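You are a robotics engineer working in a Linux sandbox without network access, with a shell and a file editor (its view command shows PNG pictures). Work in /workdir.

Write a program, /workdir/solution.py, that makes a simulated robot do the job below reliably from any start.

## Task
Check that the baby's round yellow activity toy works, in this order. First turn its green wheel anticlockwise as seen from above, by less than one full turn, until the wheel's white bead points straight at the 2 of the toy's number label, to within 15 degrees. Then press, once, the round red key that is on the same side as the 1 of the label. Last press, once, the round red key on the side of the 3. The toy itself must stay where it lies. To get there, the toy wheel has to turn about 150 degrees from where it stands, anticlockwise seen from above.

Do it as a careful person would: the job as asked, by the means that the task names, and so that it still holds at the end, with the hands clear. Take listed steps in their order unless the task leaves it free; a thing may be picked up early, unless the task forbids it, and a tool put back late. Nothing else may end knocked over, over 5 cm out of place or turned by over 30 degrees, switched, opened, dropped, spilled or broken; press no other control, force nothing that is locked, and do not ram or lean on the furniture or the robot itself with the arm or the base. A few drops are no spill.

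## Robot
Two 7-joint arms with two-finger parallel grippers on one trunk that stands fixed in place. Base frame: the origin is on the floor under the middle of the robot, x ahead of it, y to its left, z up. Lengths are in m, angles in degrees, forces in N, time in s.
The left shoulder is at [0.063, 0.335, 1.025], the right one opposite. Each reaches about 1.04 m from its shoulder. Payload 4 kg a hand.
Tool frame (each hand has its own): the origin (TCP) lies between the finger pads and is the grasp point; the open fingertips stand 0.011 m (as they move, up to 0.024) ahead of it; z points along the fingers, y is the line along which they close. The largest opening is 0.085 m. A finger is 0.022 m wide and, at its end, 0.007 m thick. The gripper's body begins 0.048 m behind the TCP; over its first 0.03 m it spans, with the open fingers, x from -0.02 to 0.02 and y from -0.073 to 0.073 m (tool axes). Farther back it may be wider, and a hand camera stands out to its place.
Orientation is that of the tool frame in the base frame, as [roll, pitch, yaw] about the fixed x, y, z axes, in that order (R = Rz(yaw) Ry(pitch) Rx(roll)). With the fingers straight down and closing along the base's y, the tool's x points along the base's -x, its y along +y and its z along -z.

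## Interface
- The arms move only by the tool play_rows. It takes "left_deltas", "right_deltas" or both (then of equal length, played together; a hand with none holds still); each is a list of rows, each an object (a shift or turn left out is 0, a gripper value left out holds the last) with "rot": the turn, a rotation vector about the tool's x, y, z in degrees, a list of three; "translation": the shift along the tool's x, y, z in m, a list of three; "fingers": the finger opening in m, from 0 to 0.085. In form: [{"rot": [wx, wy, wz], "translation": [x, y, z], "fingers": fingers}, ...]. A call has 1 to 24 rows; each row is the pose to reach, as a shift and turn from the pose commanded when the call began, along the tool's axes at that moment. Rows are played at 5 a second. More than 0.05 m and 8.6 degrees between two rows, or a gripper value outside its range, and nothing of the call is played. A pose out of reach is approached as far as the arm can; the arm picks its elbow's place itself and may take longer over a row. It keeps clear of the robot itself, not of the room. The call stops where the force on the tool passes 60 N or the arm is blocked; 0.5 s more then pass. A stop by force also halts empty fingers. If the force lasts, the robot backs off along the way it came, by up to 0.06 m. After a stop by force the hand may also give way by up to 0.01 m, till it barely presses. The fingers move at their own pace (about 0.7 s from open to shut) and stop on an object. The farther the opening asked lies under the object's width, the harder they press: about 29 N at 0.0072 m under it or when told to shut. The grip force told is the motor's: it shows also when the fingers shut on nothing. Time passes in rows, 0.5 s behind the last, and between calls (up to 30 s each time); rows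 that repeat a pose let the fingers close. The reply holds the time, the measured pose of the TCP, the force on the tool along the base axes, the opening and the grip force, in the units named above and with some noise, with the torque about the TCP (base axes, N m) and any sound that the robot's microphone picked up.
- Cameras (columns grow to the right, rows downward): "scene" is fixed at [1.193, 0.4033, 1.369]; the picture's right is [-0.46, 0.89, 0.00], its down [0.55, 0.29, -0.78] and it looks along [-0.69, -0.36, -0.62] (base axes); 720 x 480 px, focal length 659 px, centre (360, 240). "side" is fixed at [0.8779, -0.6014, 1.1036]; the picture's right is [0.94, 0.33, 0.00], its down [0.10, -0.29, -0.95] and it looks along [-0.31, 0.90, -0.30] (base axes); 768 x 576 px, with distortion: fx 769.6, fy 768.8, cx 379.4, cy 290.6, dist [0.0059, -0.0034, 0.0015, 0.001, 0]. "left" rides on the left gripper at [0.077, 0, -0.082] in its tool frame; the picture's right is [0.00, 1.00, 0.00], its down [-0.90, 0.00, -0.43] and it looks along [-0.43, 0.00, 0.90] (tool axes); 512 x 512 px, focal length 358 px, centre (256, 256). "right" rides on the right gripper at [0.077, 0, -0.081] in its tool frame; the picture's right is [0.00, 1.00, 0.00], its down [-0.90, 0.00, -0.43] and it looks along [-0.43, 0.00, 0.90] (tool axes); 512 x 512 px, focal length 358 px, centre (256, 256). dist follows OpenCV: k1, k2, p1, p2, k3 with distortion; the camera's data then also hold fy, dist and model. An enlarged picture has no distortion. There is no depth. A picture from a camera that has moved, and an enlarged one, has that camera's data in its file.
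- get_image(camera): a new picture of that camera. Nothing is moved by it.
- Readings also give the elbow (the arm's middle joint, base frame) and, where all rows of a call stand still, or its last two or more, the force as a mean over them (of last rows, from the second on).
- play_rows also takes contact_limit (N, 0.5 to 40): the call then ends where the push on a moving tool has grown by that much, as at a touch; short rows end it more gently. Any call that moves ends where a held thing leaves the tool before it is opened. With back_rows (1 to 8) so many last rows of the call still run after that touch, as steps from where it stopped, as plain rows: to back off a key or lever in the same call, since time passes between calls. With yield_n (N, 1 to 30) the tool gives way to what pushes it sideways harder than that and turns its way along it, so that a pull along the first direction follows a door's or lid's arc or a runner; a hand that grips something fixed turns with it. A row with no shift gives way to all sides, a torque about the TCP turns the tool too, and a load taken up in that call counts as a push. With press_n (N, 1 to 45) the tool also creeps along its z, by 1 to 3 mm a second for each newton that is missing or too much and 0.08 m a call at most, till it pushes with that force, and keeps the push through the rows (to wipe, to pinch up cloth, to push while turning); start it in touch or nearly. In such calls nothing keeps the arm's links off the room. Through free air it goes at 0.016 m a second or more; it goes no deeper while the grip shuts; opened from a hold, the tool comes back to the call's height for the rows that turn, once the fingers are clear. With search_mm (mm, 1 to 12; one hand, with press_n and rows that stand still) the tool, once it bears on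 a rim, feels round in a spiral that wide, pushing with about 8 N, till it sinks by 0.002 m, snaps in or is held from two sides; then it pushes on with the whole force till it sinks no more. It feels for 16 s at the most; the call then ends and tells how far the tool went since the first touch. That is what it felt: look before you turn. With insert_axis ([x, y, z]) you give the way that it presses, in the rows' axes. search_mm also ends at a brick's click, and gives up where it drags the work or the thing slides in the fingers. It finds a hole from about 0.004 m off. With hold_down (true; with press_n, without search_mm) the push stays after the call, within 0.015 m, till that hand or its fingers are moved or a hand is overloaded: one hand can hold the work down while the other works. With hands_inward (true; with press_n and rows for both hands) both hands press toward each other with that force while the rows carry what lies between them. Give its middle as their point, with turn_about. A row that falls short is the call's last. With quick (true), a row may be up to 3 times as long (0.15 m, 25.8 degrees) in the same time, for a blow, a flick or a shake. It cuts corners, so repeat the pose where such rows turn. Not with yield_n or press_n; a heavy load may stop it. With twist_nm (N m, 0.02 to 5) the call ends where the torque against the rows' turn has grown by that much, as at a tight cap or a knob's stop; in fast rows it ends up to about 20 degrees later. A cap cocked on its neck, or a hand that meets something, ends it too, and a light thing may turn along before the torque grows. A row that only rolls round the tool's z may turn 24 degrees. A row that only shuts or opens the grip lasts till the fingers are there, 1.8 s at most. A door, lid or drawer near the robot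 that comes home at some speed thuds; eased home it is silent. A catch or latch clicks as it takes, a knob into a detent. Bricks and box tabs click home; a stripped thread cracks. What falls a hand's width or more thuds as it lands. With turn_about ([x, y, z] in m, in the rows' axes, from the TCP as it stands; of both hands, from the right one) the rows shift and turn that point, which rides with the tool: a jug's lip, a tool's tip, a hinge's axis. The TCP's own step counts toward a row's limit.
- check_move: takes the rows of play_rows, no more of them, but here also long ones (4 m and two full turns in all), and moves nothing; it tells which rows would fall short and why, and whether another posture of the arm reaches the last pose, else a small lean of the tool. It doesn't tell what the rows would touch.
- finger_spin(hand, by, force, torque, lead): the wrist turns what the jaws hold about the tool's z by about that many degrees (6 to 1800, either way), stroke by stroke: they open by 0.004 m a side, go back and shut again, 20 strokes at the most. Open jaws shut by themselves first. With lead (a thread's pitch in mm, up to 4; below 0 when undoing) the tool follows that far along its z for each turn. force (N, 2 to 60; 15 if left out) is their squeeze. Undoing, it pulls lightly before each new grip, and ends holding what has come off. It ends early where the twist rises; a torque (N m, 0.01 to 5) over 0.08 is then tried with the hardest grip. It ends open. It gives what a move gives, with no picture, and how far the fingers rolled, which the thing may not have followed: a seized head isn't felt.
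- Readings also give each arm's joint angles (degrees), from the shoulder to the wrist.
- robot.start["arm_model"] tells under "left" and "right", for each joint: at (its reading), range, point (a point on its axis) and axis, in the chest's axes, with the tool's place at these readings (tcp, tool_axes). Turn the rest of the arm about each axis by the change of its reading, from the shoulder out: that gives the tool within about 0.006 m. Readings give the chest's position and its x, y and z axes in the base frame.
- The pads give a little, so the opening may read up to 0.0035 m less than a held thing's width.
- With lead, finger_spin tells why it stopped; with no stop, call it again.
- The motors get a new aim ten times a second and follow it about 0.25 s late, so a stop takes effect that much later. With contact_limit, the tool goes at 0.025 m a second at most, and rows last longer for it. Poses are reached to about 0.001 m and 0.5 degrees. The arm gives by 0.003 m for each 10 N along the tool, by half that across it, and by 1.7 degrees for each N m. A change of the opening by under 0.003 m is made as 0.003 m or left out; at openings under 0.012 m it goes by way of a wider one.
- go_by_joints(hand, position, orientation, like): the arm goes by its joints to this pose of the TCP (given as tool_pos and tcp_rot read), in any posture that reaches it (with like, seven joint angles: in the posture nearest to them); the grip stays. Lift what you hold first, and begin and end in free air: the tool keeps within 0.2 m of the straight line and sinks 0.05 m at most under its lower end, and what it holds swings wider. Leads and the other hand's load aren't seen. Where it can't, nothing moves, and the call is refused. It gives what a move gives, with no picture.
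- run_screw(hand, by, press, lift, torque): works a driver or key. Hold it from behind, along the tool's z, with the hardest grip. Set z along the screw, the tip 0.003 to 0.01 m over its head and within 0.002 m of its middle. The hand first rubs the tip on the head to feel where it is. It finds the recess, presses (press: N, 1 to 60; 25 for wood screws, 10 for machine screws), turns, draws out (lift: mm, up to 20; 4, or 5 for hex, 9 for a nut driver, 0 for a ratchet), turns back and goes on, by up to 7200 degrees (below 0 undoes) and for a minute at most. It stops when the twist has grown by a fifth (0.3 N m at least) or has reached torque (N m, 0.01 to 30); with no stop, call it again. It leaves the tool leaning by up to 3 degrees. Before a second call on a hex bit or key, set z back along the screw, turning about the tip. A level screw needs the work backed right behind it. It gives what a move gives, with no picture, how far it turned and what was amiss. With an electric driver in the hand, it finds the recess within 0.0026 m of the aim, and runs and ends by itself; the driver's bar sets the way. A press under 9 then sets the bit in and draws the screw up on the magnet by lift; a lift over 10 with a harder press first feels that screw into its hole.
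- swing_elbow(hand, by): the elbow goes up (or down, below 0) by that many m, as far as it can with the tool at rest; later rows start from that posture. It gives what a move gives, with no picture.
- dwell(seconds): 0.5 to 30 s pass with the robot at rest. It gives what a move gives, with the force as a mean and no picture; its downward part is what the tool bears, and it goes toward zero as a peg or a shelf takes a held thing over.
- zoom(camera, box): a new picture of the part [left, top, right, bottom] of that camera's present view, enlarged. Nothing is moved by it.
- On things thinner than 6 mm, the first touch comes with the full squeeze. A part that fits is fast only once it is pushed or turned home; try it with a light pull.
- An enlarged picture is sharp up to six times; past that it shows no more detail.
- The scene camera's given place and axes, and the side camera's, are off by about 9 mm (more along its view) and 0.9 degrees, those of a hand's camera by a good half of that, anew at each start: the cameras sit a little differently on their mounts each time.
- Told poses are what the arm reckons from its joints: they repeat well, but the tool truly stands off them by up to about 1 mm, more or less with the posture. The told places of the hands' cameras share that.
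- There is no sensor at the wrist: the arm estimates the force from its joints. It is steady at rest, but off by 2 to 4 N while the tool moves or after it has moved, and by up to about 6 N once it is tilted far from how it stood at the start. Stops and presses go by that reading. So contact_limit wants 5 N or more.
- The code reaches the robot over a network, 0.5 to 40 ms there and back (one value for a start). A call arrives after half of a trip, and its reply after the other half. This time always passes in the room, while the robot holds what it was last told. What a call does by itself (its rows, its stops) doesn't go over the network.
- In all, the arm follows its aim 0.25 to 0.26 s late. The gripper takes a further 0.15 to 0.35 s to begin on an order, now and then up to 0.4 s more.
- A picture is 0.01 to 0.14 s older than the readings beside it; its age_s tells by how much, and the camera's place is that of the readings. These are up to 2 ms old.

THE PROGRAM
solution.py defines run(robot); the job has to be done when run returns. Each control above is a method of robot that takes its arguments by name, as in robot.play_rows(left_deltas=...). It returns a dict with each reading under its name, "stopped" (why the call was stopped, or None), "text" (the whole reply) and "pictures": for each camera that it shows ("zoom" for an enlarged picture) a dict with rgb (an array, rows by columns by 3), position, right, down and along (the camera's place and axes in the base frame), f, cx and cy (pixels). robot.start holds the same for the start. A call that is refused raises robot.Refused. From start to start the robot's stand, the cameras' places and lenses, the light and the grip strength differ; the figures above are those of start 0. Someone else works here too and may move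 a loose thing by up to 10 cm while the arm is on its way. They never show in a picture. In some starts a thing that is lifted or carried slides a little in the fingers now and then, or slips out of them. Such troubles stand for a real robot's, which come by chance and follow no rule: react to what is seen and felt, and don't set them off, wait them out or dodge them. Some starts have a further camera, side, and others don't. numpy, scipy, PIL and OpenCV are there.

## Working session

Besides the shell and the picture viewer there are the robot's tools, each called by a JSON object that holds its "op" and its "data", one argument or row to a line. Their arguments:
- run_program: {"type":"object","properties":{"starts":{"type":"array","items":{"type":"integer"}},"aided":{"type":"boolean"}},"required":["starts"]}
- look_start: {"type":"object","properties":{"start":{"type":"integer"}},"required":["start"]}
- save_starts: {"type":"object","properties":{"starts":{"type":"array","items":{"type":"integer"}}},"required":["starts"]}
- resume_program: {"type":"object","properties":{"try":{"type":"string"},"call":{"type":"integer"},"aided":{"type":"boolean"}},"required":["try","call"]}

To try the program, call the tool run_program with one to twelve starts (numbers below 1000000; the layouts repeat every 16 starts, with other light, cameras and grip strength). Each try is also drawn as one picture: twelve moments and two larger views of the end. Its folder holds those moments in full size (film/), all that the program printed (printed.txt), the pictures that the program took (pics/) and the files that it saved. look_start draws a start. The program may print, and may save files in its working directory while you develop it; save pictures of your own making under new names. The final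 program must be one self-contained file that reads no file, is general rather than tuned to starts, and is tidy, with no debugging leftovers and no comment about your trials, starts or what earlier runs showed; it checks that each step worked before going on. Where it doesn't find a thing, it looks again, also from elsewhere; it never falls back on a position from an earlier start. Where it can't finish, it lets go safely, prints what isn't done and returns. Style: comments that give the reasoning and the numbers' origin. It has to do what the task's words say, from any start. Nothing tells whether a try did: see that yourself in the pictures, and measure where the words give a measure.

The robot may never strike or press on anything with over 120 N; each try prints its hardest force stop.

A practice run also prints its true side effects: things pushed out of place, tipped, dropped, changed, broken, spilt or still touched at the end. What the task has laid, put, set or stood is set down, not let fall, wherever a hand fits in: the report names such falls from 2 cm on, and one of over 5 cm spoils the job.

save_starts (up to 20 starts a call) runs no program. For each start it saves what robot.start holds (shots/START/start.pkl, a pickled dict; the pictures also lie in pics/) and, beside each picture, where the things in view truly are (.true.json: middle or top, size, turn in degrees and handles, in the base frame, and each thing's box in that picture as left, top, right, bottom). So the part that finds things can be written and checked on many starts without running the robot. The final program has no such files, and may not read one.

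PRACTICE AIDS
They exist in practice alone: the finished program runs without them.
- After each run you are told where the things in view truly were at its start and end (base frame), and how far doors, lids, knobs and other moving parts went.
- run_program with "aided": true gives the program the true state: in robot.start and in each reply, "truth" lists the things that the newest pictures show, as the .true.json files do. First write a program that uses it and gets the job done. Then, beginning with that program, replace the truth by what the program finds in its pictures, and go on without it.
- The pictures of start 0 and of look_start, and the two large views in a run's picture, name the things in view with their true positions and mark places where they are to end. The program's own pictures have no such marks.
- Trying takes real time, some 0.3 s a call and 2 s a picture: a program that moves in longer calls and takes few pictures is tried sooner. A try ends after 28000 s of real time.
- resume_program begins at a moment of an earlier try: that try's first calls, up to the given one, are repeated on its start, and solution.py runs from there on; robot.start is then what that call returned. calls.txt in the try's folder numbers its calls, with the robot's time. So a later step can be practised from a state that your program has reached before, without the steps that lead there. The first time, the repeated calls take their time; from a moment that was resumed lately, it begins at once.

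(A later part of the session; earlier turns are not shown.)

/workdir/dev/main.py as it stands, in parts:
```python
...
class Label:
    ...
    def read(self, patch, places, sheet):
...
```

View /workdir/runs/016_start207/pics/112_left.png

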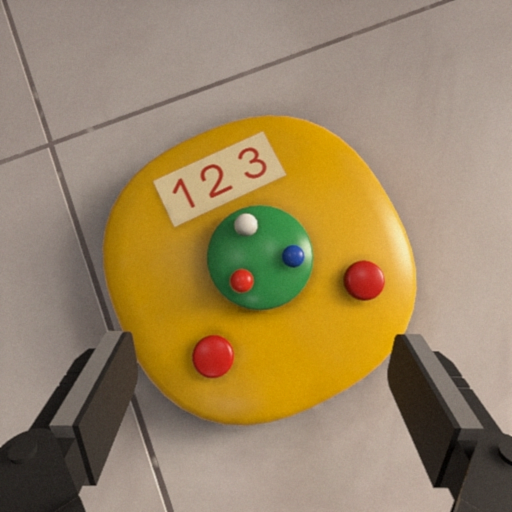

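{"op": "run_program", "data": {
  "starts": [1012,2013,3342,4444,15005,26007,37011,54321,123456,456789,777777,987654],
  "aided": false
}}

```text
start 1012: the program ran to its end; ended at 110 s after 86 calls; force stops 0; side effects: none; picture: runs/017_start1012/film.png
truly, at the start (base frame, m): toy wheel middle [0.818, 0.0, 0.759], turned to 60.0 degrees (shut 0.0, open 180.0); left toy key middle [0.782, 0.045, 0.754], slid to -0.0 (shut 0.0, open 0.003); right toy key middle [0.782, -0.045, 0.754], slid to -0.0 (shut 0.0, open 0.003); baby activity toy middle [0.82, 0.0, 0.736], turned -90.0 degrees
truly, at the end (base frame, m): toy wheel middle [0.817, 0.001, 0.759], turned to 211.0 degrees (shut 0.0, open 180.0); left toy key middle [0.783, 0.047, 0.754], slid to -0.0 (shut 0.0, open 0.003); right toy key middle [0.779, -0.042, 0.754], slid to -0.0 (shut 0.0, open 0.003); baby activity toy middle [0.819, 0.001, 0.737], turned -93.0 degrees
truly, parts that move: toy wheel turns from 0 (shut) to 180 (open) degrees: 60 at the start, 60 to 211 on the way, 211 at the end; left toy key slides from 0 (shut) to 3 (open) mm: -0 at the start, -0 to 3 on the way, -0 at the end; right toy key slides from 0 (shut) to 3 (open) mm: -0 at the start, -0 to 2.9 on the way, -0 at the end
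Done: the white bead is 2.1 degrees off the 2, and each key was pressed once.

start 2013: the program ran to its end; ended at 106 s after 85 calls; force stops 0; side effects: none; picture: runs/017_start2013/film.png
truly, at the start (base frame, m): toy wheel middle [0.868, 0.0, 0.759], turned to 60.0 degrees (shut 0.0, open 180.0); left toy key middle [0.832, 0.045, 0.754], slid to -0.0 (shut 0.0, open 0.003); right toy key middle [0.832, -0.045, 0.754], slid to -0.0 (shut 0.0, open 0.003); baby activity toy middle [0.87, 0.0, 0.736], turned -90.0 degrees
truly, at the end (base frame, m): toy wheel middle [0.869, 0.002, 0.759], turned to 210.3 degrees (shut 0.0, open 180.0); left toy key middle [0.834, 0.047, 0.754], slid to -0.0 (shut 0.0, open 0.003); right toy key middle [0.833, -0.043, 0.754], slid to -0.0 (shut 0.0, open 0.003); baby activity toy middle [0.871, 0.002, 0.737], turned -90.0 degrees
truly, parts that move: toy wheel turns from 0 (shut) to 180 (open) degrees: 60 at the start, 60 to 210.4 on the way, 210.3 at the end; left toy key slides from 0 (shut) to 3 (open) mm: -0 at the start, -0 to 3 on the way, -0 at the end; right toy key slides from 0 (shut) to 3 (open) mm: -0 at the start, -0 to 3 on the way, -0 at the end
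Done: the white bead is 3.3 degrees off the 2, and each key was pressed once.

start 3342: the program ran to its end; ended at 108 s after 87 calls; force stops 0; side effects: none; picture: runs/017_start3342/film.png
truly, at the start (base frame, m): toy wheel middle [0.868, 0.0, 0.759], turned to 60.0 degrees (shut 0.0, open 180.0); left toy key middle [0.832, 0.045, 0.754], slid to -0.0 (shut 0.0, open 0.003); right toy key middle [0.832, -0.045, 0.754], slid to -0.0 (shut 0.0, open 0.003); baby activity toy middle [0.87, 0.0, 0.736], turned -90.0 degrees
truly, at the end (base frame, m): toy wheel middle [0.866, -0.002, 0.759], turned to 212.5 degrees (shut 0.0, open 180.0); left toy key middle [0.83, 0.042, 0.754], slid to -0.0 (shut 0.0, open 0.003); right toy key middle [0.831, -0.048, 0.754], slid to -0.0 (shut 0.0, open 0.003); baby activity toy middle [0.868, -0.002, 0.737], turned -89.0 degrees
truly, parts that move: toy wheel turns from 0 (shut) to 180 (open) degrees: 60 at the start, 60 to 212.5 on the way, 212.5 at the end; left toy key slides from 0 (shut) to 3 (open) mm: -0 at the start, -0 to 3 on the way, -0 at the end; right toy key slides from 0 (shut) to 3 (open) mm: -0 at the start, -0 to 3 on the way, -0 at the end
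Done: the white bead is 1.1 degrees off the 2, and each key was pressed once.

start 4444: the program ran to its end; ended at 115 s after 92 calls; force stops 0; side effects: none; picture: runs/017_start4444/film.png
truly, at the start (base frame, m): toy wheel middle [0.868, 0.0, 0.759], turned to 60.0 degrees (shut 0.0, open 180.0); left toy key middle [0.832, 0.045, 0.754], slid to -0.0 (shut 0.0, open 0.003); right toy key middle [0.832, -0.045, 0.754], slid to -0.0 (shut 0.0, open 0.003); baby activity toy middle [0.87, 0.0, 0.736], turned -90.0 degrees
truly, at the end (base frame, m): toy wheel middle [0.869, 0.001, 0.759], turned to 210.6 degrees (shut 0.0, open 180.0); left toy key middle [0.832, 0.045, 0.754], slid to -0.0 (shut 0.0, open 0.003); right toy key middle [0.833, -0.045, 0.754], slid to -0.0 (shut 0.0, open 0.003); baby activity toy middle [0.871, 0.001, 0.737], turned -90.0 degrees
truly, parts that move: toy wheel turns from 0 (shut) to 180 (open) degrees: 60 at the start, 60 to 211 on the way, 210.6 at the end; left toy key slides from 0 (shut) to 3 (open) mm: -0 at the start, -0 to 3 on the way, -0 at the end; right toy key slides from 0 (shut) to 3 (open) mm: -0 at the start, -0 to 3 on the way, -0 at the end
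Done: the white bead is 2.7 degrees off the 2, and each key was pressed once.

start 15005: the program ran to its end; ended at 107 s after 85 calls; force stops 0; side effects: none; picture: runs/017_start15005/film.png
truly, at the start (base frame, m): toy wheel middle [0.868, 0.0, 0.759], turned to 60.0 degrees (shut 0.0, open 180.0); left toy key middle [0.832, 0.045, 0.754], slid to -0.0 (shut 0.0, open 0.003); right toy key middle [0.832, -0.045, 0.754], slid to -0.0 (shut 0.0, open 0.003)
truly, at the end (base frame, m): toy wheel middle [0.866, 0.001, 0.759], turned to 213.1 degrees (shut 0.0, open 180.0); left toy key middle [0.831, 0.046, 0.754], slid to -0.0 (shut 0.0, open 0.003); right toy key middle [0.829, -0.044, 0.754], slid to -0.0 (shut 0.0, open 0.003); baby activity toy middle [0.868, 0.001, 0.737], turned -91.0 degrees
truly, parts that move: toy wheel turns from 0 (shut) to 180 (open) degrees: 60 at the start, 60 to 213.1 on the way, 213.1 at the end; left toy key slides from 0 (shut) to 3 (open) mm: -0 at the start, -0 to 3 on the way, -0 at the end; right toy key slides from 0 (shut) to 3 (open) mm: -0 at the start, -0 to 3 on the way, -0 at the end
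Done: the white bead is 0.6 degrees off the 2, and each key was pressed once.

start 26007: the program ran to its end; ended at 110 s after 87 calls; force stops 0; side effects: none; picture: runs/017_start26007/film.png
truly, at the start (base frame, m): toy wheel middle [0.818, 0.0, 0.759], turned to 60.0 degrees (shut 0.0, open 180.0); left toy key middle [0.782, 0.045, 0.754], slid to -0.0 (shut 0.0, open 0.003); right toy key middle [0.782, -0.045, 0.754], slid to -0.0 (shut 0.0, open 0.003)
truly, at the end (base frame, m): toy wheel middle [0.816, 0.001, 0.759], turned to 214.4 degrees (shut 0.0, open 180.0); left toy key middle [0.781, 0.047, 0.754], slid to -0.0 (shut 0.0, open 0.003); right toy key middle [0.778, -0.043, 0.754], slid to -0.0 (shut 0.0, open 0.003); baby activity toy middle [0.818, 0.001, 0.737], turned -92.0 degrees
truly, parts that move: toy wheel turns from 0 (shut) to 180 (open) degrees: 60 at the start, 60 to 214.4 on the way, 214.4 at the end; left toy key slides from 0 (shut) to 3 (open) mm: -0 at the start, -0 to 3 on the way, -0 at the end; right toy key slides from 0 (shut) to 3 (open) mm: -0 at the start, -0 to 3 on the way, -0 at the end
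Done: the white bead is 0.7 degrees off the 2, and each key was pressed once.

start 37011: the program ran to its end; ended at 113 s after 88 calls; force stops 0; side effects: none; picture: runs/017_start37011/film.png
truly, at the start (base frame, m): toy wheel middle [0.868, 0.05, 0.759], turned to 60.0 degrees (shut 0.0, open 180.0); left toy key middle [0.832, 0.095, 0.754], slid to -0.0 (shut 0.0, open 0.003); right toy key middle [0.832, 0.005, 0.754], slid to -0.0 (shut 0.0, open 0.003); baby activity toy middle [0.87, 0.05, 0.736], turned -90.0 degrees
truly, at the end (base frame, m): toy wheel middle [0.867, 0.05, 0.759], turned to 212.0 degrees (shut 0.0, open 180.0); left toy key middle [0.832, 0.095, 0.754], slid to -0.0 (shut 0.0, open 0.003); right toy key middle [0.831, 0.005, 0.754], slid to -0.0 (shut 0.0, open 0.003); baby activity toy middle [0.869, 0.05, 0.737], turned -91.0 degrees
truly, parts that move: toy wheel turns from 0 (shut) to 180 (open) degrees: 60 at the start, 59.1 to 212 on the way, 212 at the end; left toy key slides from 0 (shut) to 3 (open) mm: -0 at the start, -0 to 3 on the way, -0 at the end; right toy key slides from 0 (shut) to 3 (open) mm: -0 at the start, -0 to 3 on the way, -0 at the end
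Done: the white bead is 1.2 degrees off the 2, and each key was pressed once.

start 54321: the program ran to its end; ended at 119 s after 92 calls; force stops 0; side effects: none; picture: runs/017_start54321/film.png
truly, at the start (base frame, m): toy wheel middle [0.818, 0.0, 0.759], turned to 60.0 degrees (shut 0.0, open 180.0); left toy key middle [0.782, 0.045, 0.754], slid to -0.0 (shut 0.0, open 0.003); right toy key middle [0.782, -0.045, 0.754], slid to -0.0 (shut 0.0, open 0.003); baby activity toy middle [0.82, 0.0, 0.736], turned -90.0 degrees
truly, at the end (base frame, m): toy wheel middle [0.816, 0.001, 0.759], turned to 212.7 degrees (shut 0.0, open 180.0); left toy key middle [0.782, 0.048, 0.754], slid to -0.0 (shut 0.0, open 0.003); right toy key middle [0.777, -0.042, 0.754], slid to -0.0 (shut 0.0, open 0.003); baby activity toy middle [0.818, 0.001, 0.737], turned -93.0 degrees
truly, parts that move: toy wheel turns from 0 (shut) to 180 (open) degrees: 60 at the start, 60 to 212.7 on the way, 212.7 at the end; left toy key slides from 0 (shut) to 3 (open) mm: -0 at the start, -0 to 3 on the way, -0 at the end; right toy key slides from 0 (shut) to 3 (open) mm: -0 at the start, -0 to 3 on the way, -0 at the end
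Done: the white bead is 1.0 degrees off the 2, and each key was pressed once.

start 123456: the program ran to its end; ended at 107 s after 86 calls; force stops 0; side effects: none; picture: runs/017_start123456/film.png
truly, at the start (base frame, m): toy wheel middle [0.868, 0.05, 0.759], turned to 60.0 degrees (shut 0.0, open 180.0); left toy key middle [0.832, 0.095, 0.754], slid to -0.0 (shut 0.0, open 0.003); right toy key middle [0.832, 0.005, 0.754], slid to -0.0 (shut 0.0, open 0.003)
truly, at the end (base frame, m): toy wheel middle [0.866, 0.051, 0.759], turned to 214.1 degrees (shut 0.0, open 180.0); left toy key middle [0.832, 0.098, 0.754], slid to -0.0 (shut 0.0, open 0.003); right toy key middle [0.828, 0.008, 0.754], slid to -0.0 (shut 0.0, open 0.003); baby activity toy middle [0.868, 0.051, 0.737], turned -93.0 degrees
truly, parts that move: toy wheel turns from 0 (shut) to 180 (open) degrees: 60 at the start, 60 to 214.1 on the way, 214.1 at the end; left toy key slides from 0 (shut) to 3 (open) mm: -0 at the start, -0 to 2.9 on the way, -0 at the end; right toy key slides from 0 (shut) to 3 (open) mm: -0 at the start, -0 to 3 on the way, -0 at the end
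Done: the white bead is 0.5 degrees off the 2, and each key was pressed once.

start 456789: the program ran to its end; ended at 114 s after 88 calls; force stops 0; side effects: none; picture: runs/017_start456789/film.png
truly, at the start (base frame, m): toy wheel middle [0.868, 0.0, 0.759], turned to 60.0 degrees (shut 0.0, open 180.0); left toy key middle [0.832, 0.045, 0.754], slid to -0.0 (shut 0.0, open 0.003); right toy key middle [0.832, -0.045, 0.754], slid to -0.0 (shut 0.0, open 0.003)
truly, at the end (base frame, m): toy wheel middle [0.867, -0.001, 0.759], turned to 211.2 degrees (shut 0.0, open 180.0); left toy key middle [0.833, 0.046, 0.754], slid to -0.0 (shut 0.0, open 0.003); right toy key middle [0.83, -0.044, 0.754], slid to -0.0 (shut 0.0, open 0.003); baby activity toy middle [0.869, -0.001, 0.737], turned -92.0 degrees
truly, parts that move: toy wheel turns from 0 (shut) to 180 (open) degrees: 60 at the start, 59.1 to 211.9 on the way, 211.2 at the end; left toy key slides from 0 (shut) to 3 (open) mm: -0 at the start, -0 to 2.9 on the way, -0 at the end; right toy key slides from 0 (shut) to 3 (open) mm: -0 at the start, -0 to 3 on the way, -0 at the end
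Done: the white bead is 2.4 degrees off the 2, and each key was pressed once.

start 777777: the program ran to its end; ended at 111 s after 88 calls; force stops 0; side effects: none; picture: runs/017_start777777/film.png
truly, at the start (base frame, m): toy wheel middle [0.818, 0.0, 0.759], turned to 60.0 degrees (shut 0.0, open 180.0); left toy key middle [0.782, 0.045, 0.754], slid to -0.0 (shut 0.0, open 0.003); right toy key middle [0.782, -0.045, 0.754], slid to -0.0 (shut 0.0, open 0.003)
truly, at the end (base frame, m): toy wheel middle [0.819, 0.003, 0.759], turned to 210.0 degrees (shut 0.0, open 180.0); left toy key middle [0.783, 0.048, 0.754], slid to -0.0 (shut 0.0, open 0.003); right toy key middle [0.782, -0.042, 0.754], slid to -0.0 (shut 0.0, open 0.003); baby activity toy middle [0.821, 0.003, 0.737], turned -90.0 degrees
truly, parts that move: toy wheel turns from 0 (shut) to 180 (open) degrees: 60 at the start, 60 to 210.4 on the way, 210 at the end; left toy key slides from 0 (shut) to 3 (open) mm: -0 at the start, -0 to 3 on the way, -0 at the end; right toy key slides from 0 (shut) to 3 (open) mm: -0 at the start, -0 to 3 on the way, -0 at the end
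Done: the white bead is 3.3 degrees off the 2, and each key was pressed once.

start 987654: the program ran to its end; ended at 102 s after 82 calls; force stops 0; side effects: none; picture: runs/017_start987654/film.png
truly, at the start (base frame, m): toy wheel middle [0.868, 0.05, 0.759], turned to 60.0 degrees (shut 0.0, open 180.0); left toy key middle [0.832, 0.095, 0.754], slid to -0.0 (shut 0.0, open 0.003); right toy key middle [0.832, 0.005, 0.754], slid to -0.0 (shut 0.0, open 0.003); baby activity toy middle [0.87, 0.05, 0.736], turned -90.0 degrees
truly, at the end (base frame, m): toy wheel middle [0.869, 0.051, 0.759], turned to 213.3 degrees (shut 0.0, open 180.0); left toy key middle [0.837, 0.098, 0.754], slid to -0.0 (shut 0.0, open 0.003); right toy key middle [0.83, 0.009, 0.754], slid to -0.0 (shut 0.0, open 0.003); baby activity toy middle [0.871, 0.051, 0.737], turned -94.0 degrees
truly, parts that move: toy wheel turns from 0 (shut) to 180 (open) degrees: 60 at the start, 60 to 213.5 on the way, 213.3 at the end; left toy key slides from 0 (shut) to 3 (open) mm: -0 at the start, -0 to 3 on the way, -0 at the end; right toy key slides from 0 (shut) to 3 (open) mm: -0 at the start, -0 to 3 on the way, -0 at the end
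Done: the white bead is 0.3 degrees off the 2, and each key was pressed once.
```

```bash
cd /workdir && cmp solution.py dev/main.py && echo same && cat runs/016_start207/pics/105_left.json | head -c 900; echo
python3 - <<'E'
import glob, json, numpy as np, re
for d in sorted(glob.glob('runs/016_*')+glob.glob('runs/017_*')):
    js=sorted(f for f in glob.glob(d+'/pics/*.json') if re.search(r'_(left|right)\.json',f) and '/000_' not in f)
    # last five hand pictures: look, over key A, look, over key B, final look
    P=[json.load(open(f)) for f in js[-5:]]
    key=[k for k in P[0] if 'pos' in k][0]
    ys=[p[key][1] for p in P]
    same=open(d+'/solution.py').read()==open('solution.py').read()
    lines=open(d+'/printed.txt').read().strip().splitlines()
    print(d[5:], 'first key dy %+.3f  second key dy %+.3f'%(ys[1]-ys[0], ys[3]-ys[2]), 'printed lines',len(lines),'same file',same)
E
```

```text
same
{"position": [0.8376, -0.0517, 0.9247], "right": [-0.4388, -0.8985, -0.0064], "down": [-0.8825, 0.4324, -0.1855], "along": [0.1694, -0.0758, -0.9827], "f": 357.6, "cx": 256.0, "cy": 256.0, "age_s": 0.092}
016_start200 first key dy +0.029  second key dy -0.060 printed lines 1 same file True
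016_start201 first key dy +0.033  second key dy -0.059 printed lines 1 same file True
016_start202 first key dy +0.064  second key dy -0.028 printed lines 1 same file True
016_start203 first key dy +0.030  second key dy -0.061 printed lines 1 same file True
016_start204 first key dy +0.064  second key dy -0.027 printed lines 1 same file True
016_start205 first key dy +0.030  second key dy -0.061 printed lines 1 same file True
016_start206 first key dy +0.062  second key dy -0.028 printed lines 1 same file True
016_start207 first key dy +0.026  second key dy -0.065 printed lines 1 same file True
016_start208 first key dy +0.034  second key dy -0.058 printed lines 1 same file True
016_start209 first key dy +0.032  second key dy -0.061 printed lines 1 same file True
016_start210 first key dy +0.063  second key dy -0.027 printed lines 1 same file True
016_start211 first key dy +0.034  second key dy -0.058 printed lines 1 same file True
017_start1012 first key dy +0.035  second key dy -0.059 printed lines 1 same file True
017_start123456 first key dy +0.034  second key dy -0.057 printed lines 1 same file True
017_start15005 first key dy +0.062  second key dy -0.031 printed lines 1 same file True
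017_start2013 first key dy +0.027  second key dy -0.063 printed lines 1 same file True
017_start26007 first key dy +0.061  second key dy -0.033 printed lines 1 same file True
017_start3342 first key dy +0.062  second key dy -0.029 printed lines 1 same file True
017_start37011 first key dy +0.032  second key dy -0.059 printed lines 1 same file True
017_start4444 first key dy +0.063  second key dy -0.028 printed lines 1 same file True
017_start456789 first key dy +0.030  second key dy -0.060 printed lines 1 same file True
017_start54321 first key dy +0.063  second key dy -0.029 printed lines 1 same file True
017_start777777 first key dy +0.061  second key dy -0.031 printed lines 1 same file True
017_start987654 first key dy +0.035  second key dy -0.056 printed lines 1 same file True
```

View /workdir/runs/017_start987654/film.png

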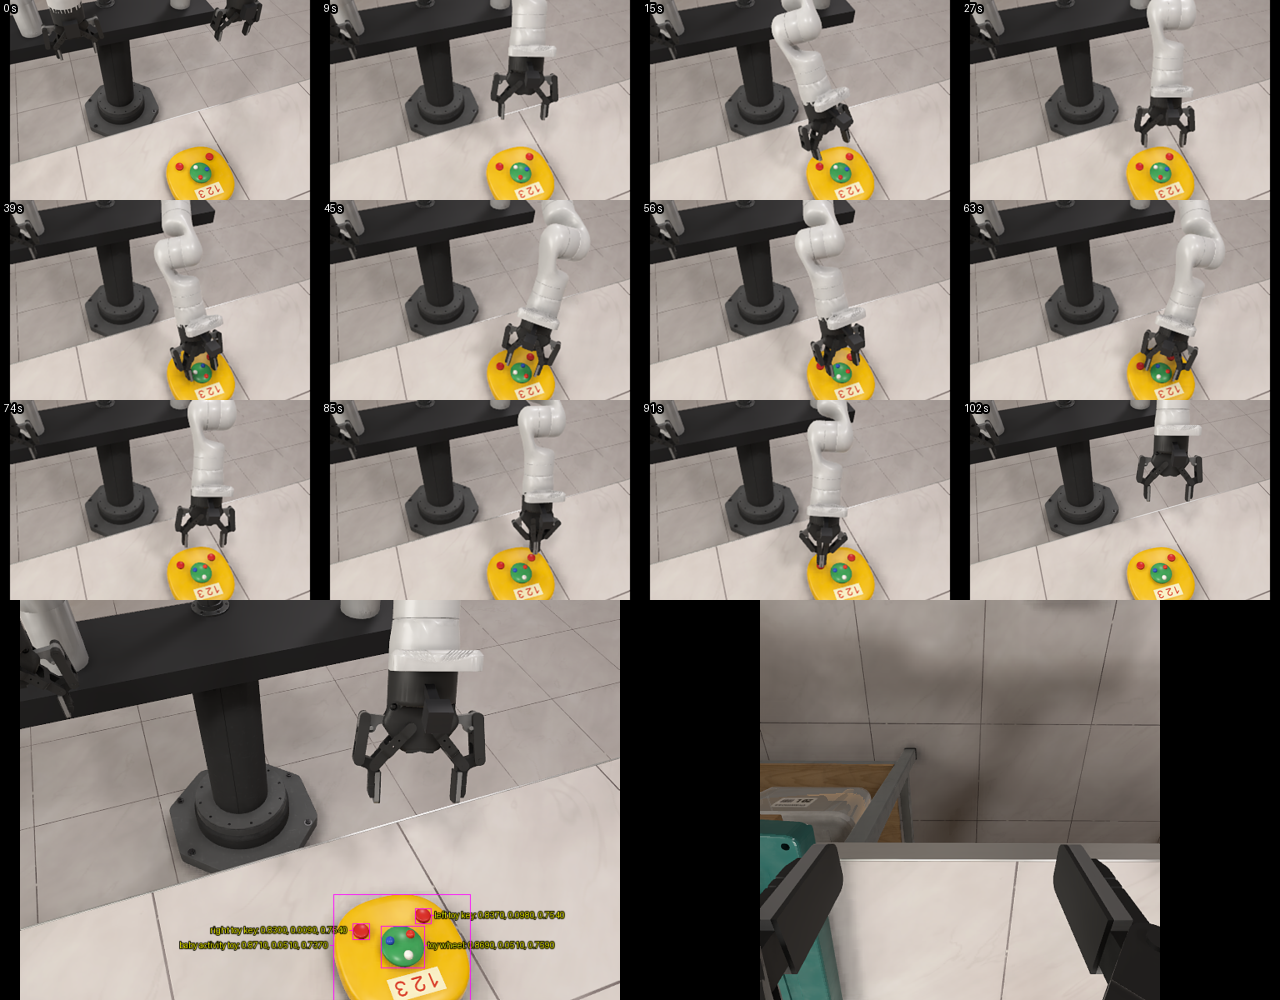

